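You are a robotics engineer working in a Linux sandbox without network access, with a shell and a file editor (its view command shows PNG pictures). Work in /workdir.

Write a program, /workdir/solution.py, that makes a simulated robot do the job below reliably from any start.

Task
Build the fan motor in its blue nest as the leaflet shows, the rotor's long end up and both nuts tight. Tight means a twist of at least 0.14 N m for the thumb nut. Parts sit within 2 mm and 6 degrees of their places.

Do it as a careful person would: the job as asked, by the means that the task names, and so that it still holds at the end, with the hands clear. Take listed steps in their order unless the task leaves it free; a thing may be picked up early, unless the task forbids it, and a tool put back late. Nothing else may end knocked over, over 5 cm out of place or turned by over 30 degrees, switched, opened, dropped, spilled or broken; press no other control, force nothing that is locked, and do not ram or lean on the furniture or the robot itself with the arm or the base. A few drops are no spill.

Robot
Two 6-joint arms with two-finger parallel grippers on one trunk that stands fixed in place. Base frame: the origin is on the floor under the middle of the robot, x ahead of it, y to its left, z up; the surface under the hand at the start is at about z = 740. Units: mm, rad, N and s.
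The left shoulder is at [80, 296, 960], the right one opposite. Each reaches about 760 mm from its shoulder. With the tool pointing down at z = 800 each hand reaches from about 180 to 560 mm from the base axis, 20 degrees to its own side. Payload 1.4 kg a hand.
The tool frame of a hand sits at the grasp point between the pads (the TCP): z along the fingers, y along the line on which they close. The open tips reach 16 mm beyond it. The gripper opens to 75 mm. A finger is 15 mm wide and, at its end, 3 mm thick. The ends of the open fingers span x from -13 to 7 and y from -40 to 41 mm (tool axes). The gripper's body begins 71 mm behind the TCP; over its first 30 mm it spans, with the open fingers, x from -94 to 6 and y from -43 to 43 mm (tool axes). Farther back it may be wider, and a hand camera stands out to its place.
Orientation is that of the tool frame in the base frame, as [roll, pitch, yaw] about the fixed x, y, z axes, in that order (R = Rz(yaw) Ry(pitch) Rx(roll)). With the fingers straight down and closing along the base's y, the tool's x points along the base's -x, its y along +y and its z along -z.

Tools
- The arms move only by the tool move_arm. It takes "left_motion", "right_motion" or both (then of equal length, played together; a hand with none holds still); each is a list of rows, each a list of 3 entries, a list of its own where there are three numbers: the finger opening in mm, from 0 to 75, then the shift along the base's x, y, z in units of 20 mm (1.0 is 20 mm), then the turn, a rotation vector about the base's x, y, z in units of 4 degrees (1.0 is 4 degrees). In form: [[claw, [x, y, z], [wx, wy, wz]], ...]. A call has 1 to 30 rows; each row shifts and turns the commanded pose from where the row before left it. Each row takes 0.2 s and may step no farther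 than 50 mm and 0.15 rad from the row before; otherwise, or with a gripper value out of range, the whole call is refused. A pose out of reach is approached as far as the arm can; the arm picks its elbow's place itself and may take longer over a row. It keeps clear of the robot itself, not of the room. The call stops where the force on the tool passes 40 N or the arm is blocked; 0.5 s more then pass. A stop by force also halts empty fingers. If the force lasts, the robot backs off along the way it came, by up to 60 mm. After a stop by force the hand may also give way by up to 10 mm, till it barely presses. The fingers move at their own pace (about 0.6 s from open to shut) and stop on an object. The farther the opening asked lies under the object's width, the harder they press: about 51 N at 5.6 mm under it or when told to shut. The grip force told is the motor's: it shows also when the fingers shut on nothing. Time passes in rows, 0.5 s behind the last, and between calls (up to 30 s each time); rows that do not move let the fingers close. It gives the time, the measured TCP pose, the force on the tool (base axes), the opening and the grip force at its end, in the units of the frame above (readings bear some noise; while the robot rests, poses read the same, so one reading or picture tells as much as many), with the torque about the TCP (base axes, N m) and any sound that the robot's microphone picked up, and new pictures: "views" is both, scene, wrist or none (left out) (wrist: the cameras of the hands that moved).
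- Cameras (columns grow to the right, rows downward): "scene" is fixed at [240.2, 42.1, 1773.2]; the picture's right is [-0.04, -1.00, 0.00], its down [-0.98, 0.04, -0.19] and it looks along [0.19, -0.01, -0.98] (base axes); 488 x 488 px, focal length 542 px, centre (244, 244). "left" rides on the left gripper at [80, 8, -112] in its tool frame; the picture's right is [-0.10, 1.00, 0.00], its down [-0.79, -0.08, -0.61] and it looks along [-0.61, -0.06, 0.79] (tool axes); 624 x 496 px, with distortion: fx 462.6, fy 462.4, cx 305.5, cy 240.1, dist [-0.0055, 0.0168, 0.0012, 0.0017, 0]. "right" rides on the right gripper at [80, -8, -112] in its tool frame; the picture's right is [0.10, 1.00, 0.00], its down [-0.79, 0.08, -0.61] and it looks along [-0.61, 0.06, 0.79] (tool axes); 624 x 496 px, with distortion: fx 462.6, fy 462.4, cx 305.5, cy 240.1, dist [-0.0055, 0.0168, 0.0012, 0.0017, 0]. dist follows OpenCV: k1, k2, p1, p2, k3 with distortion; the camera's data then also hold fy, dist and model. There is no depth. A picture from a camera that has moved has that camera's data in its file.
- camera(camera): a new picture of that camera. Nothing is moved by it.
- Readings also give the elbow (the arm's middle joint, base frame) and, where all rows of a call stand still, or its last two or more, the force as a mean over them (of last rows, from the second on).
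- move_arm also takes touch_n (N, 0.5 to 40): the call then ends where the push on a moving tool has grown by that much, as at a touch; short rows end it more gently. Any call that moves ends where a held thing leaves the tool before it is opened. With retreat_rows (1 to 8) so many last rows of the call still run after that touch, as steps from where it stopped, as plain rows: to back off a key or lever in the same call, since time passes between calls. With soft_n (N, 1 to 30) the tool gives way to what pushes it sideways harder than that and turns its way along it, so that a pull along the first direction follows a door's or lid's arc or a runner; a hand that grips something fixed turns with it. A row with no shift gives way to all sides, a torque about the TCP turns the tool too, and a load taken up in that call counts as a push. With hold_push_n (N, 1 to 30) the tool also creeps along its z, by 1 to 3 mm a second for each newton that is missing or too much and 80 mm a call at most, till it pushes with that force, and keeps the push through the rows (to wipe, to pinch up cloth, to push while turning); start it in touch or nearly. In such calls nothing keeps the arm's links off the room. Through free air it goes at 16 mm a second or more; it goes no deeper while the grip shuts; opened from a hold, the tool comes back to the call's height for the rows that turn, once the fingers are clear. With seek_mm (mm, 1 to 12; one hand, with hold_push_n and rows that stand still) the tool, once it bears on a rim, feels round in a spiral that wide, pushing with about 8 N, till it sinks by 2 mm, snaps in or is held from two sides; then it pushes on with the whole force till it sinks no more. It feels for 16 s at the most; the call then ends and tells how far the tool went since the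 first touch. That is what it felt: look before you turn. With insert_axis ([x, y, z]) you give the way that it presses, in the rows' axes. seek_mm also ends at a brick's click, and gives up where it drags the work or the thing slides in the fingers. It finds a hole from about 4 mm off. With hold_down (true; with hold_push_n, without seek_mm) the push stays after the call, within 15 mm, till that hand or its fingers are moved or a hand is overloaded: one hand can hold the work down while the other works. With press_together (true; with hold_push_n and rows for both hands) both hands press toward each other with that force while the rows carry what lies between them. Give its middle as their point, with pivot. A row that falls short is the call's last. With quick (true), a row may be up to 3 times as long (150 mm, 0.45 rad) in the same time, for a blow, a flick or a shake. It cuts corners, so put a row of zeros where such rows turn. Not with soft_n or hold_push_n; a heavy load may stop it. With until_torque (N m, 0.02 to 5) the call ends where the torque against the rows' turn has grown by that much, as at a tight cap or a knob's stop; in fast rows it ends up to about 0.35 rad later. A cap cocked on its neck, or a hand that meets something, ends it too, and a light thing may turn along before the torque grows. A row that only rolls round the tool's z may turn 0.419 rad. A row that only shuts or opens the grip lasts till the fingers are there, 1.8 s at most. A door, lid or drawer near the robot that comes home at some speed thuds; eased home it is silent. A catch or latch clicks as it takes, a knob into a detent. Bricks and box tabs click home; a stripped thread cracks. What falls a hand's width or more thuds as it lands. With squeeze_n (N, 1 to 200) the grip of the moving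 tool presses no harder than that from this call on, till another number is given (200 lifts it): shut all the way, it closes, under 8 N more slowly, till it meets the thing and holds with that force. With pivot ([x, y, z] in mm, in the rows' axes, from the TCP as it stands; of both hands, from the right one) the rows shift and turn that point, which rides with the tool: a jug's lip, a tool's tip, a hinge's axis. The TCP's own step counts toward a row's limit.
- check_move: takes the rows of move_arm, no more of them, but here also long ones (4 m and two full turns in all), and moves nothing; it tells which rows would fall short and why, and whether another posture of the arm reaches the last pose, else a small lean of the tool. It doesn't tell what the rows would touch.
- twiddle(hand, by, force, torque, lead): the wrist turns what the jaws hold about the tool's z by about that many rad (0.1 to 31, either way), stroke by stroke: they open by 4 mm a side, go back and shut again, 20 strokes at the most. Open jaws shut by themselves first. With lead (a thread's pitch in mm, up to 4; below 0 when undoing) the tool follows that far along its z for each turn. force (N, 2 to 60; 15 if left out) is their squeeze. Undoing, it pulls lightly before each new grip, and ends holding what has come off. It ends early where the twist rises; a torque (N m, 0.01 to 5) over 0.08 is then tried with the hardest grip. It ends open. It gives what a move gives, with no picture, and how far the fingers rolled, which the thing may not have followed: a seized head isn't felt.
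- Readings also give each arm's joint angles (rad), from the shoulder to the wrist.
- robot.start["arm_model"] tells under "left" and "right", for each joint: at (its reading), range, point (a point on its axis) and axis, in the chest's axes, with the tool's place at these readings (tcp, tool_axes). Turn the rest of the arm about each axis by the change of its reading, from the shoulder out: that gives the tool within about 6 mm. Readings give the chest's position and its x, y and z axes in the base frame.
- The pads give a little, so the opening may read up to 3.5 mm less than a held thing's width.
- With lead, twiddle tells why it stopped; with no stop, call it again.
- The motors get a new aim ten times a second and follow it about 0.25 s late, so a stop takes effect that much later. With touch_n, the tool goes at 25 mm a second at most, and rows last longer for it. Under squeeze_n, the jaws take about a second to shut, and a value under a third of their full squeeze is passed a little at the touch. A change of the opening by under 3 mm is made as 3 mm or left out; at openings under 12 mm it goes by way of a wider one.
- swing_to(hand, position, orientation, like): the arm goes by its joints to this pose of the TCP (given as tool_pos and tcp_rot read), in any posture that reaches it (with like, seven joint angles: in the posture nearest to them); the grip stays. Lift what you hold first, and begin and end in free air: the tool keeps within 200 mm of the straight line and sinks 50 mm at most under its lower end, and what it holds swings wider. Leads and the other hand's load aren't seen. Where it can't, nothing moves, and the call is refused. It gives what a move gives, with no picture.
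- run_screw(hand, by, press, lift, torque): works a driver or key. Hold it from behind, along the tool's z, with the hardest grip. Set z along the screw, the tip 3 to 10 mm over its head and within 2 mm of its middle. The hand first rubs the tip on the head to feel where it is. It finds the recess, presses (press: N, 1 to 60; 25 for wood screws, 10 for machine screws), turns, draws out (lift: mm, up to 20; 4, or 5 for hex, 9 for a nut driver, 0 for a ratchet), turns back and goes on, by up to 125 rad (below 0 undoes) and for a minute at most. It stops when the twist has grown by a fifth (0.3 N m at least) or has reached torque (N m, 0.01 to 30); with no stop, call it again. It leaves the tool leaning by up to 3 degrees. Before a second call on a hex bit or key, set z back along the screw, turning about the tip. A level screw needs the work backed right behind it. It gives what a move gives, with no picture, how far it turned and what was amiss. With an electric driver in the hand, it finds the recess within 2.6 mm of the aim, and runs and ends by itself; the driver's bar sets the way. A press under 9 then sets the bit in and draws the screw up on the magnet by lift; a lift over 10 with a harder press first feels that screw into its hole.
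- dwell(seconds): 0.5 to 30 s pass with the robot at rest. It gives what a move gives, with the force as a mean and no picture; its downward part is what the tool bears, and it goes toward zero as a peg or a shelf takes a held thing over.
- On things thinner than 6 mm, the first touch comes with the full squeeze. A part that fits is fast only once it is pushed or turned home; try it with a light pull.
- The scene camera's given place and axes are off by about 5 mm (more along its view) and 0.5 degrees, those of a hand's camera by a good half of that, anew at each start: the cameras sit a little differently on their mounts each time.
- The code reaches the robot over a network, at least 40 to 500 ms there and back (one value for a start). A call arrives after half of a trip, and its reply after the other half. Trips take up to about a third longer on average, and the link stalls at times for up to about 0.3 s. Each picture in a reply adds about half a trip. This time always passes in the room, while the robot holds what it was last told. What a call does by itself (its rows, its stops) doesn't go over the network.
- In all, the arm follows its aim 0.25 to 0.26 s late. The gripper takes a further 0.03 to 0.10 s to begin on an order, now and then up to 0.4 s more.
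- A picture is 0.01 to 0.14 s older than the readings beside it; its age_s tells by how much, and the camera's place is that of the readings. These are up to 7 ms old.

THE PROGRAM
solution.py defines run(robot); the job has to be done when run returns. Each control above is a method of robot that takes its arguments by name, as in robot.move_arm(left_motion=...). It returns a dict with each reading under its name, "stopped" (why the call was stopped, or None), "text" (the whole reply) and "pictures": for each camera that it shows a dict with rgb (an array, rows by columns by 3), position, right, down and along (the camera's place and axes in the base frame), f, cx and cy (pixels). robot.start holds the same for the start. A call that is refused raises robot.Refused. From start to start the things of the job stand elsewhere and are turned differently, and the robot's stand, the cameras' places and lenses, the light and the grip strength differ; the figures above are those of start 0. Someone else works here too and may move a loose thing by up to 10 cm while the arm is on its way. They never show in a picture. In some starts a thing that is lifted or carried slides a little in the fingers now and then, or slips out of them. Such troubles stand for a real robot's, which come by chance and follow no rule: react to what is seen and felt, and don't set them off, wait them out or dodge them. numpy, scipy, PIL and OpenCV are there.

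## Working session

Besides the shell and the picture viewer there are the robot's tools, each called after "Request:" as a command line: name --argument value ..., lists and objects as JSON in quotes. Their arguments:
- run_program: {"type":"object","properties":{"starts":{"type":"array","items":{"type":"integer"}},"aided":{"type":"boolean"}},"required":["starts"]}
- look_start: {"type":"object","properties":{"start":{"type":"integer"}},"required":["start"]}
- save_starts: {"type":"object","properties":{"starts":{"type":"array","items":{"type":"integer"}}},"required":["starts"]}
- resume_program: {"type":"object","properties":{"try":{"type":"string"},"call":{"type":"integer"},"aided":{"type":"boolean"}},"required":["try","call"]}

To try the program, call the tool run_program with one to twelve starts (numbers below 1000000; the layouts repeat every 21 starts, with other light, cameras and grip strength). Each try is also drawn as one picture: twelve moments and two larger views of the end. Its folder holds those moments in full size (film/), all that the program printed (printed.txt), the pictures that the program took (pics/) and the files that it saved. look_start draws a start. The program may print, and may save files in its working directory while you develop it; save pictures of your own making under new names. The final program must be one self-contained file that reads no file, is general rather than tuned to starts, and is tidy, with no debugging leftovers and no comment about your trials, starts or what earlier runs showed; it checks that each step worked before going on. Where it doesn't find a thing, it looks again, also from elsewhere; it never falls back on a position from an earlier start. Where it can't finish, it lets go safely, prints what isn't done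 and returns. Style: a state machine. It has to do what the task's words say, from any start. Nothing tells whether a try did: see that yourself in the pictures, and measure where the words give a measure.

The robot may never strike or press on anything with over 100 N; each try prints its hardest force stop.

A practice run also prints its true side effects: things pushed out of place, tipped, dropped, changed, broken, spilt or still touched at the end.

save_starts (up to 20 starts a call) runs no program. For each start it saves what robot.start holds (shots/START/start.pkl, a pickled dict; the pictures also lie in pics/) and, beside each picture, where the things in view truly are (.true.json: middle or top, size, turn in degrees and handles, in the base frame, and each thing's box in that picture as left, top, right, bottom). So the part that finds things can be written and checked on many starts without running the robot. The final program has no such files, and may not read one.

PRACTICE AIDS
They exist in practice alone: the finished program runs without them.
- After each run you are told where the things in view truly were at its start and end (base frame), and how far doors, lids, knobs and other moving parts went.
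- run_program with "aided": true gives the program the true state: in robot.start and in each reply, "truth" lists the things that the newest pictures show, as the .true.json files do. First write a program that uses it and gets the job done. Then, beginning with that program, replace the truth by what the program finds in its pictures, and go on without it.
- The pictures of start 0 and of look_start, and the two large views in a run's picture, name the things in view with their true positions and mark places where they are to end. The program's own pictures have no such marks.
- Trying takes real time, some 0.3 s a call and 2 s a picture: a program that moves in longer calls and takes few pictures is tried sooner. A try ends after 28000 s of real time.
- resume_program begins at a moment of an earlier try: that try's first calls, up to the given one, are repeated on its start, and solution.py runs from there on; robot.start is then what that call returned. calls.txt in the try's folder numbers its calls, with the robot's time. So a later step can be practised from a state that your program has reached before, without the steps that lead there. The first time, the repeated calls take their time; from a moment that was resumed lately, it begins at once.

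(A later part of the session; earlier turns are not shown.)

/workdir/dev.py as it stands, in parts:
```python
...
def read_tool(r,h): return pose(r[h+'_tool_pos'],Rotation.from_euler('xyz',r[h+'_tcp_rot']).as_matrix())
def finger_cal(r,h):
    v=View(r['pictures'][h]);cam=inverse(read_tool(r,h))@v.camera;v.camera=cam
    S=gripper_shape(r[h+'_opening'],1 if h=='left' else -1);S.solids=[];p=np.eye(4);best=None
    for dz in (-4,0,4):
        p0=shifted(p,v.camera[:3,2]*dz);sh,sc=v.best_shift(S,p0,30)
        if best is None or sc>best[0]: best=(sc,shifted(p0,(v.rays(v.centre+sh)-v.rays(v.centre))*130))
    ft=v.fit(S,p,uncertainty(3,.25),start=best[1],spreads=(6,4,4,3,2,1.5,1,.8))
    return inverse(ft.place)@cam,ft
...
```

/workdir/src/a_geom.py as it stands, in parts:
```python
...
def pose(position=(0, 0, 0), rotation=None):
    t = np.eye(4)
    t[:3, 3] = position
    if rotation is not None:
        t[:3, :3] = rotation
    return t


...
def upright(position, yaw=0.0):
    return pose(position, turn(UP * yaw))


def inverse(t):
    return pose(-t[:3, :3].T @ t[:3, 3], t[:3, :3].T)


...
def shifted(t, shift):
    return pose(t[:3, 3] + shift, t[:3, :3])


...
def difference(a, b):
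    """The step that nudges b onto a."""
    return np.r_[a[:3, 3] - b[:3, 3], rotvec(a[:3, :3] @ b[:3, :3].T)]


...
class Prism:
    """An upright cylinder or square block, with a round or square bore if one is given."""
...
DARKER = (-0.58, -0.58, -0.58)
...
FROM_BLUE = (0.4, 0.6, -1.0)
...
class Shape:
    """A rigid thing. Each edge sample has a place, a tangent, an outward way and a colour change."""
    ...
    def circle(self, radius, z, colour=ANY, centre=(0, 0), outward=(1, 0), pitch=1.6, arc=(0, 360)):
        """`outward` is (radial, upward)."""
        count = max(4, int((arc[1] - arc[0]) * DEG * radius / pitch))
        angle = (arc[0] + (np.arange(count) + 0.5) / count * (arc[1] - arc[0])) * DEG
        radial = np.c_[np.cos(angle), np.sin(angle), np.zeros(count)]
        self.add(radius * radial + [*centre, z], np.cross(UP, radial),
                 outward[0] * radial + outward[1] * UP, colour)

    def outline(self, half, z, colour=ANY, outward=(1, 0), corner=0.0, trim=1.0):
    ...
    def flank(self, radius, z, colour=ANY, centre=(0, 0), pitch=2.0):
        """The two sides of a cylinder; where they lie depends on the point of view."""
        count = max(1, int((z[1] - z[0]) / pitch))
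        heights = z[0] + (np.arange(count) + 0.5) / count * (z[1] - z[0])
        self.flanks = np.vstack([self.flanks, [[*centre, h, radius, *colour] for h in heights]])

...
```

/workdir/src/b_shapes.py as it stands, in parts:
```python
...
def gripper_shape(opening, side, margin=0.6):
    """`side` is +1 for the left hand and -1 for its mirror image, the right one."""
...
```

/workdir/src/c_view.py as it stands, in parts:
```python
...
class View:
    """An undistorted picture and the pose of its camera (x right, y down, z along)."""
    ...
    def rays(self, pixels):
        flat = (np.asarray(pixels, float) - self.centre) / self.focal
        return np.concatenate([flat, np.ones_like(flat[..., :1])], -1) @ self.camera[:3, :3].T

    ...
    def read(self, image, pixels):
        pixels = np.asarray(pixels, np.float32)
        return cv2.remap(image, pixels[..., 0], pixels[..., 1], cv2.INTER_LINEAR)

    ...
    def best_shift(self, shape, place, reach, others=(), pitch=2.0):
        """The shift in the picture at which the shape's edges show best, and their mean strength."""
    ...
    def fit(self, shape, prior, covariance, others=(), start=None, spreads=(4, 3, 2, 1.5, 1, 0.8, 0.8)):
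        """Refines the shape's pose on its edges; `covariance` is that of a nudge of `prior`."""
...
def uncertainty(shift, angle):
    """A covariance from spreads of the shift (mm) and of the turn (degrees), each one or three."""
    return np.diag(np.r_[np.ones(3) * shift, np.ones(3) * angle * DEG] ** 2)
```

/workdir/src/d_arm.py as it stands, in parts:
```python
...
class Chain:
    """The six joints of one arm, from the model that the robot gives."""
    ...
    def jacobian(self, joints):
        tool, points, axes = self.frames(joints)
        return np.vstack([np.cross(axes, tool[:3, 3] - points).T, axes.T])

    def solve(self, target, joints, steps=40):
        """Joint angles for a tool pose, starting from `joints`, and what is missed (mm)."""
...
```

```bash
cd /workdir; cat >> src/b_shapes.py <<'E'


# ---------------------------------------------------------------------------------------------
# The nest and the motor's parts, each with its origin in the middle of its foot
# ---------------------------------------------------------------------------------------------

BENCH = 740.0
CORNER = 23.35  # the posts, studs and corner holes lie at plus and minus this
CORNERS = [(sx * CORNER, sy * CORNER) for sx in (1, -1) for sy in (1, -1)]
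STUDS = [(CORNER, -CORNER), (-CORNER, CORNER)]
STUD_TOP = 77.8


def nest_shape():
    """The nest with the rear bracket in it."""
    shape = Shape([Prism((43.3, 57.3), (0, 6.6), square=True),
                   Prism(41.7, (6.6, 16.1), bore=30.45, square=True, square_bore=True),
                   Prism(29.0, (8, 13.0), square=True, bore=5.0), Prism(14.5, (13.0, 16.4), bore=11.75)])
    shape.outline((43.3, 57.3), 6.6)
    shape.outline((43.3, 57.3), 0.1, FROM_BLUE, (0.3, -1))
    shape.outline(41.7, 16.1)
    shape.outline(30.45, 16.1, outward=(-1, 0))
    shape.circle(14.5, 16.4)
    shape.circle(11.75, 16.4, outward=(-1, 0))
    shape.circle(5.0, 13.1, DARKER, outward=(-1, 0))
    for centre in CORNERS:
        shape.solids.append(Prism(5.05, (13.0, 29.0), centre))
        shape.circle(5.05, 29.0, centre=centre)
        shape.flank(5.05, (17, 27), centre=centre)
    for centre in STUDS:
        shape.solids.append(Prism(2.5, (29.0, STUD_TOP - 0.8), centre))
        shape.flank(2.5, (67.5, 75.5), centre=centre, pitch=1)
        shape.circle(2.5, 65.8, centre=centre, outward=(0.3, -1), pitch=0.8)
        shape.circle(1.65, STUD_TOP, centre=centre, outward=(1, 1), pitch=0.8)
    return shape
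E
cat > an11.py <<'E'
exec(open('dev.py').read())
st,L=pickle.load(open('runs/006_start2/log.pkl','rb'));h='left';ch=Chain(st,h)
mount=finger_cal(st,h)[0];S=nest_shape();N=upright((535,40,740));prev=None;first=None
for r in L:
    v=View(r['pictures'][h]);T=read_tool(r,h);v.camera=T@mount;G=[(gripper_shape(75,1),T)]
    sh,sc=v.best_shift(S,N,30,pitch=3);s0=shifted(N,(v.rays(v.centre+sh)-v.rays(v.centre))*170)
    ft=v.fit(S,N,uncertainty(15,4),G,start=s0,spreads=(6,4,4,3,2,1.5,1,.8,.8,.8))
    true=N@inverse(ft.place)@T
    q0=np.array(r[h+'_joint angles'])[ch.used];q=ch.solve(T,q0)[0];qc=ch.solve(r['cmd'],q0)[0];qt=ch.solve(true,q0)[0]
    if first is None: first=(qc,q,qt,true,T)
    f=lambda x:' '.join(f'{a:5.1f}' for a in x)
    print(r['tag'],'cmd',f((qc-first[0])[[0,4]]*1e3),'| read',f((q-first[1])*1e3),'| true',f((qt-first[2])*1e3),'| t-r',f((difference(true,first[3])-difference(T,first[4]))[:3]))
E
python3 an11.py
```

```text
s cmd   0.0   0.0 | read   0.0   0.0   0.0   0.0   0.0   0.0 | true   0.0   0.0   0.0   0.0   0.0   0.0 | t-r   0.0   0.0   0.0
0 cmd   3.0   0.0 | read   0.8   1.1  -2.3   2.1  -0.5  -1.1 | true  -0.0   0.1   0.0   0.1  -0.1  -0.3 | t-r   0.2   0.4  -0.1
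0 cmd   6.0   0.0 | read   2.5   0.3  -2.2  -1.1  -0.7  -1.4 | true  -0.1   0.5  -0.6  -3.2  -0.3  -0.5 | t-r   0.7   1.2  -0.4
0 cmd   9.0   0.0 | read   3.2   0.3  -1.8  -1.5  -0.3  -0.7 | true  -0.2   0.6  -0.8  -3.1  -0.5  -0.7 | t-r   0.9   1.5  -0.3
0 cmd  12.0   0.0 | read   4.3  -0.5   0.9  -3.4  -0.7  -1.6 | true   0.4   0.9  -1.4  -2.5  -0.8  -0.5 | t-r   1.2   1.6  -0.0
0 cmd  15.0   0.0 | read   7.2   0.3  -0.0  -8.3  -0.8  -1.7 | true   3.2   0.8  -0.5  -9.2  -0.7  -0.6 | t-r   1.3   1.7  -0.0
0 cmd  12.0   0.0 | read   6.9  -0.6   1.8 -11.1  -0.9  -1.9 | true   3.2   0.6   0.3 -11.4  -0.8  -0.7 | t-r   1.2   1.5  -0.2
0 cmd   9.0   0.0 | read   7.0  -0.7   1.8 -11.2   1.2  -0.1 | true   3.2   0.5   0.7 -11.7  -0.8  -0.8 | t-r   1.1   1.3  -0.2
0 cmd   6.0   0.0 | read   2.7  -0.4   0.1  -9.7  -0.5  -1.2 | true   3.3   0.9  -0.3 -10.7  -0.5  -0.6 | t-r   0.0  -0.4  -0.4
0 cmd   3.0  -0.0 | read   2.6  -0.3  -0.5  -9.3   0.3   0.5 | true   3.4   0.6   0.3 -11.2   0.4   1.6 | t-r  -0.1  -0.5  -0.5
0 cmd  -0.0  -0.0 | read   1.0  -0.9   2.2 -11.3  -0.4  -1.0 | true   3.3   0.8  -0.2 -10.8   0.2   1.3 | t-r  -0.3  -1.3  -0.1
0 cmd  -3.0  -0.0 | read   0.2  -0.9   2.6 -11.7   0.1   0.2 | true   2.4   1.1  -0.5 -10.6   0.1   1.3 | t-r  -0.2  -1.3  -0.1
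0 cmd  -6.0  -0.0 | read  -1.9  -0.9   2.7 -11.8   0.6  -0.8 | true   0.2   0.4   0.9 -11.7   0.2   1.0 | t-r  -0.3  -1.3  -0.1
0 cmd  -9.0  -0.0 | read  -4.3  -0.2   0.2 -10.0   2.4   0.6 | true  -2.6   1.2  -0.7 -10.5  -0.1   0.6 | t-r  -0.5  -1.3  -0.4
0 cmd -12.0  -0.0 | read -11.1  -0.8   1.7 -10.0  -0.4  -1.0 | true  -8.6   1.2  -0.5  -9.2   0.1   0.8 | t-r  -0.4  -1.3  -0.3
0 cmd -15.0  -0.0 | read -12.0   0.2   0.6  -8.8   0.0  -0.1 | true  -9.8   1.2  -0.6  -9.1   0.0   0.9 | t-r  -0.3  -1.3  -0.1
0 cmd -12.0  -0.0 | read -11.6   0.4   1.0  -9.4   0.2   0.3 | true  -9.6   1.0   0.2  -9.6   0.4   0.8 | t-r  -0.3  -1.0  -0.0
0 cmd  -9.0  -0.0 | read -10.0   0.6   0.2  -8.8   0.2  -1.8 | true  -9.7   1.7  -0.6  -9.1   0.2   0.7 | t-r   0.0  -0.3  -0.3
0 cmd  -6.0  -0.0 | read  -7.8   0.9   0.1  -9.0   1.1   0.2 | true  -9.7   1.9  -1.1  -8.5   0.1   0.7 | t-r   0.5   0.7  -0.1
0 cmd  -3.0  -0.0 | read  -5.7  -0.4   3.3 -10.8   2.8   1.2 | true  -9.6   1.6  -0.4  -9.2   0.4   1.8 | t-r   1.2   1.2   0.0
0 cmd   0.0   0.0 | read  -5.2  -0.5   3.0 -10.5   3.0   1.6 | true  -9.2   1.9  -0.4  -9.5   0.3   1.4 | t-r   1.2   1.2  -0.2
4 cmd   0.0   6.0 | read  -5.4  -0.7   3.4 -10.7   2.9   1.4 | true  -9.2   1.9  -0.5  -9.3   0.4   1.5 | t-r   1.2   1.1  -0.2
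4 cmd  -0.0  12.0 | read  -5.4   1.1  -0.6  -7.5   8.1  -0.3 | true  -9.0   1.6  -0.3  -9.1   4.7   1.9 | t-r   0.8   1.0  -0.2
4 cmd  -0.0  18.0 | read  -6.4   1.2   0.1  -8.3  10.5   0.6 | true  -8.8   2.0  -1.0  -8.6   9.5   1.7 | t-r   0.8   0.7   0.0
4 cmd  -0.0  24.0 | read  -5.2  -0.3   3.1 -10.8  19.1  -0.2 | true  -8.5   1.7  -0.2  -9.6  18.1   1.6 | t-r   1.1   1.1  -0.0
4 cmd  -0.0  30.0 | read  -5.6  -0.4   3.0 -10.5  18.9  -0.6 | true  -8.4   1.8  -0.3  -9.4  18.2   1.8 | t-r   1.0   0.9  -0.1
4 cmd  -0.0  24.0 | read  -5.6  -0.4   3.0 -10.5  18.9  -0.6 | true  -8.5   1.7  -0.3  -9.5  18.1   1.7 | t-r   1.0   0.9  -0.1
4 cmd  -0.0  18.0 | read  -4.9  -0.1   2.4 -10.2  20.2   1.9 | true  -8.4   1.6   0.1  -9.8  18.3   1.8 | t-r   1.1   1.2  -0.1
4 cmd   0.0  12.0 | read  -5.5   1.1   0.0  -7.1  17.0  -0.4 | true  -8.7   2.2  -1.3  -8.2  16.5   0.2 | t-r   1.2   1.1  -0.0
4 cmd   0.0   6.0 | read  -4.7  -0.6   3.5 -14.8  13.4   0.2 | true  -8.8   2.2  -1.2 -11.6  14.4   0.7 | t-r   1.3   1.9  -0.1
4 cmd   0.0   0.0 | read  -6.2   1.0   1.6 -12.6   5.6   0.7 | true  -8.0   1.7  -0.1 -12.6   9.5   0.8 | t-r   1.1   1.2   0.2
4 cmd   0.0  -6.0 | read  -4.9   1.4  -0.6 -10.7   5.3   0.1 | true  -8.2   1.8  -0.4 -12.4   6.3   0.2 | t-r   1.2   1.6  -0.2
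4 cmd   0.0 -12.0 | read  -4.8   0.6   0.8 -11.4  -3.9   0.2 | true  -8.2   1.6  -0.1 -12.5  -1.6   0.3 | t-r   1.4   1.7  -0.1
4 cmd   0.0 -18.0 | read  -4.9   1.0   0.1 -11.1  -3.9   0.1 | true  -8.2   1.7  -0.3 -12.3  -1.6   0.3 | t-r   1.3   1.7  -0.1
4 cmd   0.0 -24.0 | read  -5.0   1.4  -0.6 -10.9 -13.0  -0.0 | true  -7.9   1.7  -0.1 -12.6  -9.7   1.0 | t-r   1.2   1.7  -0.2
4 cmd   0.0 -30.0 | read  -5.0   1.7  -1.0 -10.8 -21.0  -0.0 | true  -8.1   1.5   0.1 -12.6 -18.6   0.6 | t-r   1.1   1.7  -0.1
4 cmd   0.0 -24.0 | read  -4.7   3.3  -2.8  -8.5 -19.7  -1.6 | true  -8.2   2.3  -0.5 -11.8 -19.0   0.3 | t-r   1.1   1.5  -0.0
4 cmd   0.0 -18.0 | read  -6.1   2.7  -3.4  -7.4 -18.4  -1.0 | true  -8.2   2.2  -0.2 -11.9 -18.1   0.5 | t-r   0.7   0.9  -0.4
4 cmd   0.0 -12.0 | read  -6.6   0.6   0.1 -10.8 -17.8   0.3 | true  -8.2   2.3  -0.4 -11.7 -18.1   0.5 | t-r   0.5   0.5  -0.6
4 cmd   0.0  -6.0 | read  -4.2   2.3  -4.0  -3.4  -9.5  -1.1 | true  -8.2   4.2  -6.5  -1.6 -14.2   0.6 | t-r   0.7   1.0  -0.3
4 cmd   0.0   0.0 | read  -8.4   2.3  -4.8  -2.5  -9.6  -1.2 | true  -8.1   3.7  -5.3  -3.0 -10.4   0.6 | t-r  -0.1  -0.4  -0.5
```

```bash
cd /workdir; cat > an12.py <<'E'
exec(open('dev.py').read())
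for run in ['004_start9','005_start0','005_start2','005_start4']:
    d=pickle.load(open(f'runs/{run}/log.pkl','rb'));st=d[0]
    for h,log in zip(('left','right'),d[1:]):
        ch=Chain(st,h);E=[];T=[];S=[];qp=None
        for r in log:
            q0=np.array(r[h+'_joint angles'])[ch.used];q=ch.solve(read_tool(r,h),q0)[0];qc=ch.solve(pose(r['cp'],r['cR']),q0)[0]
            J=ch.jacobian(q);W=np.r_[np.array(r[h+'_ft_force'])/1000,r[h+'_torque']]
            E.append(q-qc);T.append(J.T@W);S.append(np.zeros(6) if qp is None else np.sign(q-qp)*(np.abs(q-qp)>0.04));qp=q
        E=np.array(E);T=np.array(T);S=np.array(S)
        fit=[np.polyfit(E[:,j],T[:,j],1) for j in range(6)]
        print(run,h,'K',np.array([f[0] for f in fit]),'off',np.array([f[1] for f in fit]),'res',np.array([np.std(T[:,j]-np.polyval(fit[j],E[:,j])) for j in range(6)]))
        g=lambda s,f:np.array([f(E[S[:,j]==s,j])*1e3 for j in range(6)])
        print('    e+',g(1,np.mean),g(1,np.std),' e-',g(-1,np.mean),g(-1,np.std))
E
python3 an12.py 2>/dev/null
```

```text
004_start9 left K [ 73.34 -30.77 102.3  -90.36  -9.73  13.1 ] off [-0.05  0.41 -0.32 -0.22 -0.   -0.  ] res [0.25 0.59 0.93 0.73 0.1  0.06]
    e+ [ -4.92 -10.47  -9.9   -6.33  -7.2   -8.4 ] [0.98 5.83 6.63 3.6  2.4  1.26]  e- [ 4.55 21.39  6.18  8.03  9.28  5.53] [1.9  4.05 7.66 6.05 4.09 2.66]
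005_start0 left K [ 28.56 -56.88 125.63 -91.09  -4.05  -2.42] off [ 0.01  0.04 -0.2   0.01  0.01 -0.02] res [0.36 0.58 1.38 1.45 0.1  0.18]
    e+ [ -5.18 -14.05  -3.15  -9.35  -9.78  -4.14] [0.79 8.4  6.59 9.21 1.54 2.66]  e- [ 1.6  12.33 15.89  3.17  6.24  8.56] [ 1.39  2.98 11.    5.44  2.95  2.49]
005_start0 right K [ 28.67 -36.51  64.52 -32.02  -4.58  12.92] off [ 0.09  0.01 -0.29  0.29 -0.01  0.05] res [0.33 0.73 1.41 1.39 0.1  0.1 ]
    e+ [ -2.29 -17.43  19.87 -17.16  -6.42  -5.21] [ 2.    4.53 17.83  4.85  1.62  6.63]  e- [ 5.24  5.84 17.73 -4.79  8.24  7.7 ] [ 1.45 11.88  9.02 15.62  2.44  3.08]
005_start2 left K [  17.81  -42.27   69.62 -106.96    1.3    11.62] off [-0.05 -0.25 -0.39  0.14  0.05  0.04] res [0.29 0.59 1.25 1.   0.13 0.14]
    e+ [ -6.15 -20.93  -0.69  -7.49 -11.15  -8.69] [ 1.26  8.9  14.9   5.9   2.2   2.74]  e- [ 2.27  6.21 17.97  0.88  7.64  3.14] [ 1.62 12.21 17.77 11.14  3.43  2.74]
005_start2 right K [  37.64  -41.9    73.34 -119.39   -4.16   12.59] off [ 0.13  0.35  0.96  0.65 -0.04  0.08] res [0.4  0.69 1.44 0.99 0.1  0.18]
    e+ [ -4.68  -9.25 -14.44  -3.91 -10.52  -9.32] [ 1.38  7.44 13.4   9.93  2.14  2.51]  e- [ 3.71 13.33 -1.32 15.25  6.76  5.58] [ 2.79 11.88 14.81  8.06  2.78  2.86]
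005_start4 left K [ 37.86 -39.27  66.93 -58.12  -4.31  15.39] off [-0.05 -0.11 -0.49 -0.01 -0.01  0.  ] res [0.29 0.67 1.43 1.29 0.1  0.17]
    e+ [ -3.15 -21.15   2.46 -16.73  -7.47  -7.68] [ 1.34  6.44 10.09  5.8   2.03  1.54]  e- [ 3.49  8.77 25.71  3.26  5.68  5.8 ] [ 2.35  9.09 10.32  4.47  2.82  3.66]
005_start4 right K [  55.18  -54.62  121.94 -112.81    1.41   17.92] off [-0.19  0.02 -1.19 -0.72 -0.06 -0.08] res [0.27 0.45 1.24 1.23 0.12 0.16]
    e+ [  0.54 -20.94   7.01 -14.32  -4.24  -1.4 ] [ 1.86  5.33 12.4   4.63  4.59  3.36]  e- [ 5.47  6.95 25.13 -9.88  8.6  11.44] [ 1.49 11.45  8.23 13.51  2.81  2.32]
```

```bash
cd /workdir && ls && cat src/a_geom.py
```

```text
an1.py
an10.py
an11.py
an12.py
an2.py
an3.py
an4.py
an5.py
an6.py
an7.py
an8.py
an9.py
base0.py
build.py
crop.py
dev.py
exp1.py
kin0.py
mont.py
pics
runs
shots
solution.py
src
start0
tile.py
tmp
import itertools
import math

import cv2
import numpy as np
from scipy.spatial import ConvexHull
from scipy.spatial.transform import Rotation

# ---------------------------------------------------------------------------------------------
# Poses (4 x 4 matrices, mm)
# ---------------------------------------------------------------------------------------------

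DEG = math.pi / 180
UP = np.array([0.0, 0.0, 1.0])


def pose(position=(0, 0, 0), rotation=None):
    t = np.eye(4)
    t[:3, 3] = position
    if rotation is not None:
        t[:3, :3] = rotation
    return t


def turn(rotvec):
    return cv2.Rodrigues(np.asarray(rotvec, float))[0]


def rotvec(rotation):
    return Rotation.from_matrix(rotation).as_rotvec()


def upright(position, yaw=0.0):
    return pose(position, turn(UP * yaw))


def inverse(t):
    return pose(-t[:3, :3].T @ t[:3, 3], t[:3, :3].T)


def apply(t, points):
    return np.asarray(points, float) @ t[:3, :3].T + t[:3, 3]


def shifted(t, shift):
    return pose(t[:3, 3] + shift, t[:3, :3])


def nudged(t, step):
    """The pose shifted by step[:3] and turned about its own origin by step[3:], in outer axes."""
    return pose(t[:3, 3] + step[:3], turn(step[3:]) @ t[:3, :3])


def difference(a, b):
    """The step that nudges b onto a."""
    return np.r_[a[:3, 3] - b[:3, 3], rotvec(a[:3, :3] @ b[:3, :3].T)]


def yaw_of(t):
    return math.atan2(t[1, 0], t[0, 0])


def lean_of(t):
    return math.acos(np.clip(t[2, 2], -1, 1))


def wrap(angle, period=2 * math.pi):
    return (angle + period / 2) % period - period / 2


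def unit(v):
    return v / np.maximum(np.linalg.norm(v, axis=-1, keepdims=True), 1e-9)


def tool_axes(heading, tilt):
    """Fingers down, closing level, their tips swung out by `tilt` toward `heading`."""
    return turn(UP * heading) @ turn([0, -tilt, 0]) @ np.diag([-1.0, 1.0, -1.0])


# ---------------------------------------------------------------------------------------------
# Shapes: solids that hide things, and edges to be found in pictures
# ---------------------------------------------------------------------------------------------


class Prism:
    """An upright cylinder or square block, with a round or square bore if one is given."""

    def __init__(self, half, z, centre=(0, 0), bore=0.0, square=False, square_bore=False):
        self.half = np.ones(2) * half
        self.z = z
        self.centre = np.array(centre, float)
        self.bore = bore
        self.square = square
        self.square_bore = square_bore

    def hides(self, points, eye):
        ray = eye - points
        dz = np.where(np.abs(ray[:, 2]) < 1e-6, 1e-6, ray[:, 2])
        ends = (np.array(self.z)[:, None] - points[:, 2]) / dz
        near, far = np.maximum(ends.min(0), 0), np.minimum(ends.max(0), 1)
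        a = points[:, :2] + near[:, None] * ray[:, :2] - self.centre
        run = (far - near)[:, None] * ray[:, :2] + 1e-9
        if self.square:
            cuts = np.stack([(-self.half - a) / run, (self.half - a) / run])
            hit = np.maximum(cuts.min(0).max(1), 0) < np.minimum(cuts.max(0).min(1), 1)
        else:
            along = np.clip(-(a * run).sum(1) / (run * run).sum(1), 0, 1)
            hit = np.linalg.norm(a + along[:, None] * run, axis=1) < self.half[0]
        if self.bore:
            order = np.inf if self.square_bore else 2
            hit &= np.linalg.norm([a, a + run], ord=order, axis=2).max(0) > self.bore
        return hit & (near < far)

    def distance(self, points):
        flat = np.abs(points[:, :2] - self.centre)
        if self.square:
            over = flat - self.half
            side = np.linalg.norm(np.maximum(over, 0), axis=1) + np.minimum(over.max(1), 0)
        else:
            side = np.linalg.norm(flat, axis=1) - self.half[0]
        if self.bore:
            order = np.inf if self.square_bore else 2
            side = np.maximum(side, self.bore - np.linalg.norm(flat, ord=order, axis=1))
        height = np.maximum(self.z[0] - points[:, 2], points[:, 2] - self.z[1])
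        return np.hypot(np.maximum(side, 0), np.maximum(height, 0)) + np.minimum(np.maximum(side, height), 0)


class Hull:
    """The convex solid round some corners."""

    def __init__(self, corners, margin=0.0):
        self.planes = np.unique(ConvexHull(corners).equations.round(5), axis=0)
        self.planes[:, 3] -= margin

    def hides(self, points, eye):
        height = points @ self.planes[:, :3].T + self.planes[:, 3]
        rate = (eye - points) @ self.planes[:, :3].T + 1e-9
        cut = -height / rate
        enter = np.where(rate < 0, cut, 0).max(1)
        leave = np.where(rate > 0, cut, 1).min(1)
        return np.maximum(enter, 0) < np.minimum(leave, 1)

    def distance(self, points):
        return (points @ self.planes[:, :3].T + self.planes[:, 3]).max(1)


# How the colour (red, green, blue) changes across an edge, outward; ANY takes every change.
ANY = (0.0, 0.0, 0.0)
DARKER = (-0.58, -0.58, -0.58)
BRIGHTER = (0.58, 0.58, 0.58)
FROM_BLUE = (0.4, 0.6, -1.0)
TO_BLUE = (-0.9, -0.1, 1.0)
FROM_BRASS = (-1.0, 0.0, 0.8)
FROM_RED = (-1.0, 0.6, 0.6)
TO_RED = (1.0, -0.6, -0.6)


class Shape:
    """A rigid thing. Each edge sample has a place, a tangent, an outward way and a colour change."""

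    def __init__(self, solids=()):
        self.solids = list(solids)
        self.samples = np.zeros((0, 12))
        self.flanks = np.zeros((0, 7))

    def add(self, places, tangents, outward, colour):
        columns = [np.broadcast_to(c, np.shape(places)) for c in (places, tangents, outward, colour)]
        self.samples = np.vstack([self.samples, np.hstack(columns)])

    def line(self, start, end, outward, colour=ANY, pitch=2.5):
        start, end = np.array(start, float), np.array(end, float)
        count = max(2, int(np.linalg.norm(end - start) / pitch))
        along = (np.arange(count)[:, None] + 0.5) / count
        self.add(start + along * (end - start), unit(end - start), outward, colour)

    def circle(self, radius, z, colour=ANY, centre=(0, 0), outward=(1, 0), pitch=1.6, arc=(0, 360)):
        """`outward` is (radial, upward)."""
        count = max(4, int((arc[1] - arc[0]) * DEG * radius / pitch))
        angle = (arc[0] + (np.arange(count) + 0.5) / count * (arc[1] - arc[0])) * DEG
        radial = np.c_[np.cos(angle), np.sin(angle), np.zeros(count)]
        self.add(radius * radial + [*centre, z], np.cross(UP, radial),
                 outward[0] * radial + outward[1] * UP, colour)

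    def outline(self, half, z, colour=ANY, outward=(1, 0), corner=0.0, trim=1.0):
        half = np.ones(2) * half
        for quarter, (sx, sy) in enumerate([(1, 1), (-1, 1), (-1, -1), (1, -1)]):
            normal = np.array([[1, 0, 0], [0, 1, 0], [-1, 0, 0], [0, -1, 0]][quarter], float)
            middle = normal * [*half, 0] + UP * z
            span = np.cross(UP, normal) * (half[1 - quarter % 2] - (corner or trim))
            self.line(middle - span, middle + span, outward[0] * normal + outward[1] * UP, colour)
            if corner:
                self.circle(corner, z, colour, (half - corner) * [sx, sy], outward,
                            arc=(90 * quarter, 90 * quarter + 90))

    def flank(self, radius, z, colour=ANY, centre=(0, 0), pitch=2.0):
        """The two sides of a cylinder; where they lie depends on the point of view."""
        count = max(1, int((z[1] - z[0]) / pitch))
        heights = z[0] + (np.arange(count) + 0.5) / count * (z[1] - z[0])
        self.flanks = np.vstack([self.flanks, [[*centre, h, radius, *colour] for h in heights]])

    def edges(self, eye):
        axis, radius = self.flanks[:, :3], self.flanks[:, 3:4]
        toward = (eye - axis) * [1, 1, 0]
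        cosine = np.minimum(radius / np.linalg.norm(toward + 1e-9, axis=1, keepdims=True), 1)
        rows = [self.samples]
        for side in (1, -1):
            radial = unit(toward) * cosine + side * np.cross(UP, unit(toward)) * np.sqrt(1 - cosine ** 2)
            rows.append(np.hstack([axis + radius * radial, np.broadcast_to(UP, axis.shape),
                                   radial, self.flanks[:, 4:]]))
        return np.vstack(rows)


def hidden(points, eye, bodies):
    """Which points lie behind one of the bodies, given as (shape, pose)."""
    points = points + 0.5 * unit(eye - points)
    behind = np.zeros(len(points), bool)
    for shape, place in bodies:
        back = inverse(place)
        local, local_eye = apply(back, points), apply(back, eye)
        for solid in shape.solids:
            behind |= solid.hides(local, local_eye)
    return behind
```

```bash
cd /workdir && cat src/b_shapes.py src/c_view.py src/d_arm.py
```

```text
# ---------------------------------------------------------------------------------------------
# The gripper, in its tool frame
# ---------------------------------------------------------------------------------------------

FINGER_FRONT = 6.5  # x of the straight face on the camera's side
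FINGER_END = 16.4  # z of the tips
FINGER_THICKNESS = [(16.4, 2.9), (-10.5, 7.8), (-47.0, 22.5), (-61.0, 24.0)]  # z, outer y
FINGER_BACK = [(16.4, -5.2, 0.0), (4.0, -16.6, 0.2), (-16.0, -34.6, 1.4), (-36.0, -53.2, 2.8),
               (-61.0, -90.0, 4.0)]  # z, x and inner y of the sloping edge
LENS = np.array([80.0, 0.0, -112.0])


def finger_section(z):
    """(x of the sloping edge, inner y, outer y) of a finger at a place along it."""
    back, thickness = np.array(FINGER_BACK[::-1]), np.array(FINGER_THICKNESS[::-1])
    return (np.interp(z, back[:, 0], back[:, 1]), np.interp(z, back[:, 0], back[:, 2]),
            np.interp(z, thickness[:, 0], thickness[:, 1]))


def gripper_shape(opening, side, margin=0.6):
    """`side` is +1 for the left hand and -1 for its mirror image, the right one."""
    shape = Shape()
    for way in (1, -1):
        def at(x, y, z):
            return [x, way * (opening / 2 + y), z]

        for levels in ((FINGER_END, -10.5), (-10.5, -36.0), (-36.0, -61.0)):
            corners = []
            for z in levels:
                back, inner, outer = finger_section(z)
                corners += [at(FINGER_FRONT, inner, z), at(FINGER_FRONT, outer, z),
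                            at(back, inner, z), at(back, inner + 2.5, z)]
            shape.solids.append(Hull(corners, margin))
        shape.line(at(FINGER_FRONT, 3.18, 15), at(FINGER_FRONT, 7.39, -8), [0, way, 0], pitch=1.5)
        shape.line(at(FINGER_FRONT, 8.79, -13), at(FINGER_FRONT, 19.98, -40), [0, way, 0], pitch=1.5)
        shape.line(at(FINGER_FRONT, 0.2, 16.6), at(FINGER_FRONT, 2.4, 16.6), [0, 0, 1], pitch=0.5)
        sloping = [at(*finger_section(z)[:2], z) for z in (14, 4, -16, -24 if way == side else -34)]
        for start, end in zip(sloping, sloping[1:]):
            shape.line(start, end, [0, -way, 0], pitch=2.0)
    rail = side * (opening / 2 + np.array([-38.0, 25.0]))
    shape.solids.append(Hull(list(itertools.product((-40, 7), rail, (-60, -72))), margin))
    shape.solids.append(Hull(list(itertools.product((-94, 7), (-45, 45), (-71, -101))), margin))
    return shape


# ---------------------------------------------------------------------------------------------
# The nest and the motor's parts, each with its origin in the middle of its foot
# ---------------------------------------------------------------------------------------------

BENCH = 740.0
CORNER = 23.35  # the posts, studs and corner holes lie at plus and minus this
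CORNERS = [(sx * CORNER, sy * CORNER) for sx in (1, -1) for sy in (1, -1)]
STUDS = [(CORNER, -CORNER), (-CORNER, CORNER)]
STUD_TOP = 77.8


def nest_shape():
    """The nest with the rear bracket in it."""
    shape = Shape([Prism((43.3, 57.3), (0, 6.6), square=True),
                   Prism(41.7, (6.6, 16.1), bore=30.45, square=True, square_bore=True),
                   Prism(29.0, (8, 13.0), square=True, bore=5.0), Prism(14.5, (13.0, 16.4), bore=11.75)])
    shape.outline((43.3, 57.3), 6.6)
    shape.outline((43.3, 57.3), 0.1, FROM_BLUE, (0.3, -1))
    shape.outline(41.7, 16.1)
    shape.outline(30.45, 16.1, outward=(-1, 0))
    shape.circle(14.5, 16.4)
    shape.circle(11.75, 16.4, outward=(-1, 0))
    shape.circle(5.0, 13.1, DARKER, outward=(-1, 0))
    for centre in CORNERS:
        shape.solids.append(Prism(5.05, (13.0, 29.0), centre))
        shape.circle(5.05, 29.0, centre=centre)
        shape.flank(5.05, (17, 27), centre=centre)
    for centre in STUDS:
        shape.solids.append(Prism(2.5, (29.0, STUD_TOP - 0.8), centre))
        shape.flank(2.5, (67.5, 75.5), centre=centre, pitch=1)
        shape.circle(2.5, 65.8, centre=centre, outward=(0.3, -1), pitch=0.8)
        shape.circle(1.65, STUD_TOP, centre=centre, outward=(1, 1), pitch=0.8)
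    return shape


# ---------------------------------------------------------------------------------------------
# Pictures, and fitting shapes to them
# ---------------------------------------------------------------------------------------------


class Fit:
    """A pose found in a picture, with its information matrix and the share of edges that agree."""

    def __init__(self, place, information, agreement, count):
        self.place = place
        self.information = information
        self.agreement = agreement
        self.count = count

    def good(self, agreement=0.55, count=25):
        return self.agreement >= agreement and self.count >= count


class View:
    """An undistorted picture and the pose of its camera (x right, y down, z along)."""

    def __init__(self, picture):
        self.focal = np.array([picture["f"], picture.get("fy", picture["f"])], float)
        self.centre = np.array([picture["cx"], picture["cy"]], float)
        rgb = np.ascontiguousarray(picture["rgb"]).astype(np.float32)
        self.size = np.array(rgb.shape[1::-1])
        if picture.get("dist") is not None:
            matrix = np.diag([*self.focal, 1.0])
            matrix[:2, 2] = self.centre
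            maps = cv2.initUndistortRectifyMap(matrix, np.array(picture["dist"], float), None, matrix,
                                               tuple(map(int, self.size)), cv2.CV_32FC1)
            rgb = cv2.remap(rgb, *maps, cv2.INTER_CUBIC, borderMode=cv2.BORDER_REPLICATE)
        self.rgb = np.clip(rgb, 0, 255)
        smooth = cv2.GaussianBlur(self.rgb, (0, 0), 0.7)
        self.slope = [cv2.Scharr(smooth, cv2.CV_32F, *axis) / 32 for axis in ((1, 0), (0, 1))]
        self.level = cv2.GaussianBlur(self.rgb.mean(2), (0, 0), 4) + 25
        axes = np.array([picture["right"], picture["down"], picture["along"]], float).T
        self.camera = pose(picture["position"], Rotation.from_matrix(axes).as_matrix())

    @property
    def eye(self):
        return self.camera[:3, 3]

    def project(self, points):
        local = apply(inverse(self.camera), points)
        return local[..., :2] / np.maximum(local[..., 2:], 1) * self.focal + self.centre

    def inside(self, pixels, border=3):
        return ((pixels > border) & (pixels < self.size - 1 - border)).all(-1)

    def rays(self, pixels):
        flat = (np.asarray(pixels, float) - self.centre) / self.focal
        return np.concatenate([flat, np.ones_like(flat[..., :1])], -1) @ self.camera[:3, :3].T

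    def on_level(self, pixels, z):
        ray = self.rays(pixels)
        return self.eye + ray * (z - self.eye[2]) / np.minimum(ray[..., 2:], -1e-3)

    def read(self, image, pixels):
        pixels = np.asarray(pixels, np.float32)
        return cv2.remap(image, pixels[..., 0], pixels[..., 1], cv2.INTER_LINEAR)

    def edges(self, shape, place, others=()):
        """The visible edge samples: places in the shape's frame, normals in the picture, colours."""
        rows = shape.edges(apply(inverse(place), self.eye))
        points = apply(place, rows[:, :3])
        pixels = self.project(points)
        along = self.project(apply(place, rows[:, :3] + 0.1 * rows[:, 3:6])) - pixels
        out = self.project(apply(place, rows[:, :3] + 0.1 * rows[:, 6:9])) - pixels
        normals = unit(along[:, ::-1] * [1, -1])
        normals *= np.sign((normals * out).sum(1, keepdims=True) + 1e-12)
        lifted = apply(place, rows[:, :3] + 0.15 * rows[:, 6:9])
        seen = self.inside(pixels) & ~hidden(lifted, self.eye, [(shape, place), *others])
        return rows[seen, :3], normals[seen], rows[seen, 9:]

    def strength(self, pixels, normals, colours):
        """How well an edge of the given kind shows at each pixel (samples by candidates), 0 to 1."""
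        slope = sum(self.read(self.slope[k], pixels) * normals[:, k, None, None] for k in (0, 1))
        signed = np.maximum((slope * colours[:, None]).sum(2), 0)
        free = ~colours.any(1, keepdims=True)
        contrast = np.where(free, np.linalg.norm(slope, axis=2), signed) / (self.read(self.level, pixels) + 1e-3)
        return contrast ** 2 / (contrast ** 2 + 0.035 ** 2), contrast

    def best_shift(self, shape, place, reach, others=(), pitch=2.0):
        """The shift in the picture at which the shape's edges show best, and their mean strength."""
        local, normals, colours = self.edges(shape, place, others)
        if len(local) < 10:
            return np.zeros(2), 0.0
        keep = slice(None, None, max(1, len(local) // 120))
        steps = np.arange(-reach, reach + 0.1, pitch)
        shifts = np.stack(np.meshgrid(steps, steps), -1).reshape(-1, 2)
        pixels = self.project(apply(place, local[keep]))[:, None] + shifts
        score = self.strength(pixels, normals[keep], colours[keep])[0].mean(0)
        return shifts[score.argmax()], float(score.max())

    def match(self, pixels, normals, colours, spread):
        """For each sample, the offset along its normal to the likeliest edge, and a weight."""
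        steps = np.arange(-2.5 * spread - 1.5, 2.5 * spread + 1.6, 0.5)
        strength, contrast = self.strength(pixels[:, None] + normals[:, None] * steps[:, None], normals, colours)
        before, middle, after = contrast[:, :-2], contrast[:, 1:-1], contrast[:, 2:]
        peak = (middle >= before) & (middle > after)
        offsets = steps[1:-1] + 0.25 * (before - after) / np.minimum(before - 2 * middle + after, -1e-9) * peak
        weights = peak * strength[:, 1:-1] * np.exp(-0.5 * (offsets / spread) ** 2)
        best = (np.arange(len(pixels)), weights.argmax(1))
        return offsets[best], weights[best]

    def fit(self, shape, prior, covariance, others=(), start=None, spreads=(4, 3, 2, 1.5, 1, 0.8, 0.8)):
        """Refines the shape's pose on its edges; `covariance` is that of a nudge of `prior`."""
        place = prior if start is None else start
        stiffness = np.linalg.inv(covariance)
        information = np.zeros((6, 6))
        for spread in spreads:
            local, normals, colours = self.edges(shape, place, others)
            if len(local) < 8:
                return Fit(prior, np.zeros((6, 6)), 0.0, 0)
            points = apply(place, local)
            pixels = self.project(points)
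            offsets, weights = self.match(pixels, normals, colours, spread)
            pull = np.stack([((self.project(points + 0.01 * axis) - pixels) * normals).sum(1) / 0.01
                             for axis in np.eye(3)], 1)
            jacobian = np.hstack([pull, np.cross(points - place[:3, 3], pull)])
            scale = weights / (0.5 + 0.5 * spread) ** 2 / 2
            information = jacobian.T @ (jacobian * scale[:, None])
            step = np.linalg.solve(information + stiffness,
                                   jacobian.T @ (scale * offsets) + stiffness @ difference(prior, place))
            place = nudged(place, step)
        return Fit(place, information, float((weights > 0.25).mean()), len(local))


def uncertainty(shift, angle):
    """A covariance from spreads of the shift (mm) and of the turn (degrees), each one or three."""
    return np.diag(np.r_[np.ones(3) * shift, np.ones(3) * angle * DEG] ** 2)


# ---------------------------------------------------------------------------------------------
# Arm kinematics
# ---------------------------------------------------------------------------------------------


class Chain:
    """The six joints of one arm, from the model that the robot gives."""

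    def __init__(self, start, name):
        model = start["arm_model"][name]
        chest = pose(start["chest position"], Rotation.from_matrix(np.array(start["chest axes"]).T).as_matrix())
        self.used = [i for i, axis in enumerate(model["axis"]) if np.linalg.norm(axis) > 0.5]
        self.zero = np.array(model["at"])[self.used]
        self.limits = np.array(model["range"])[self.used]
        self.points = apply(chest, np.array(model["point"])[self.used])
        self.axes = unit(np.array(model["axis"])[self.used] @ chest[:3, :3].T)
        self.tool = chest @ pose(model["tcp"], Rotation.from_matrix(np.array(model["tool_axes"]).T).as_matrix())

    def frames(self, joints):
        """The tool's pose, and a point on each joint's axis and its direction."""
        moved, points, axes = np.eye(4), [], []
        for point, axis, angle in zip(self.points, self.axes, joints - self.zero):
            points.append(apply(moved, point))
            axes.append(moved[:3, :3] @ axis)
            rotation = turn(axis * angle)
            moved = moved @ pose(point - rotation @ point, rotation)
        return moved @ self.tool, np.array(points), np.array(axes)

    def forward(self, joints):
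        return self.frames(joints)[0]

    def jacobian(self, joints):
        tool, points, axes = self.frames(joints)
        return np.vstack([np.cross(axes, tool[:3, 3] - points).T, axes.T])

    def solve(self, target, joints, steps=40):
        """Joint angles for a tool pose, starting from `joints`, and what is missed (mm)."""
        weights = np.r_[np.ones(3), np.ones(3) * 200]
        joints = np.array(joints, float)
        for _ in range(steps):
            tool, points, axes = self.frames(joints)
            miss = difference(target, tool) * weights
            if np.linalg.norm(miss) < 0.01:
                break
            jacobian = np.vstack([np.cross(axes, tool[:3, 3] - points).T, 200 * axes.T])
            step = np.linalg.solve(jacobian.T @ jacobian + 9 * np.eye(6), jacobian.T @ miss)
            joints = np.clip(joints + step * min(1, 0.4 / (np.abs(step).max() + 1e-12)), *self.limits.T)
        return joints, float(np.linalg.norm(miss))
```

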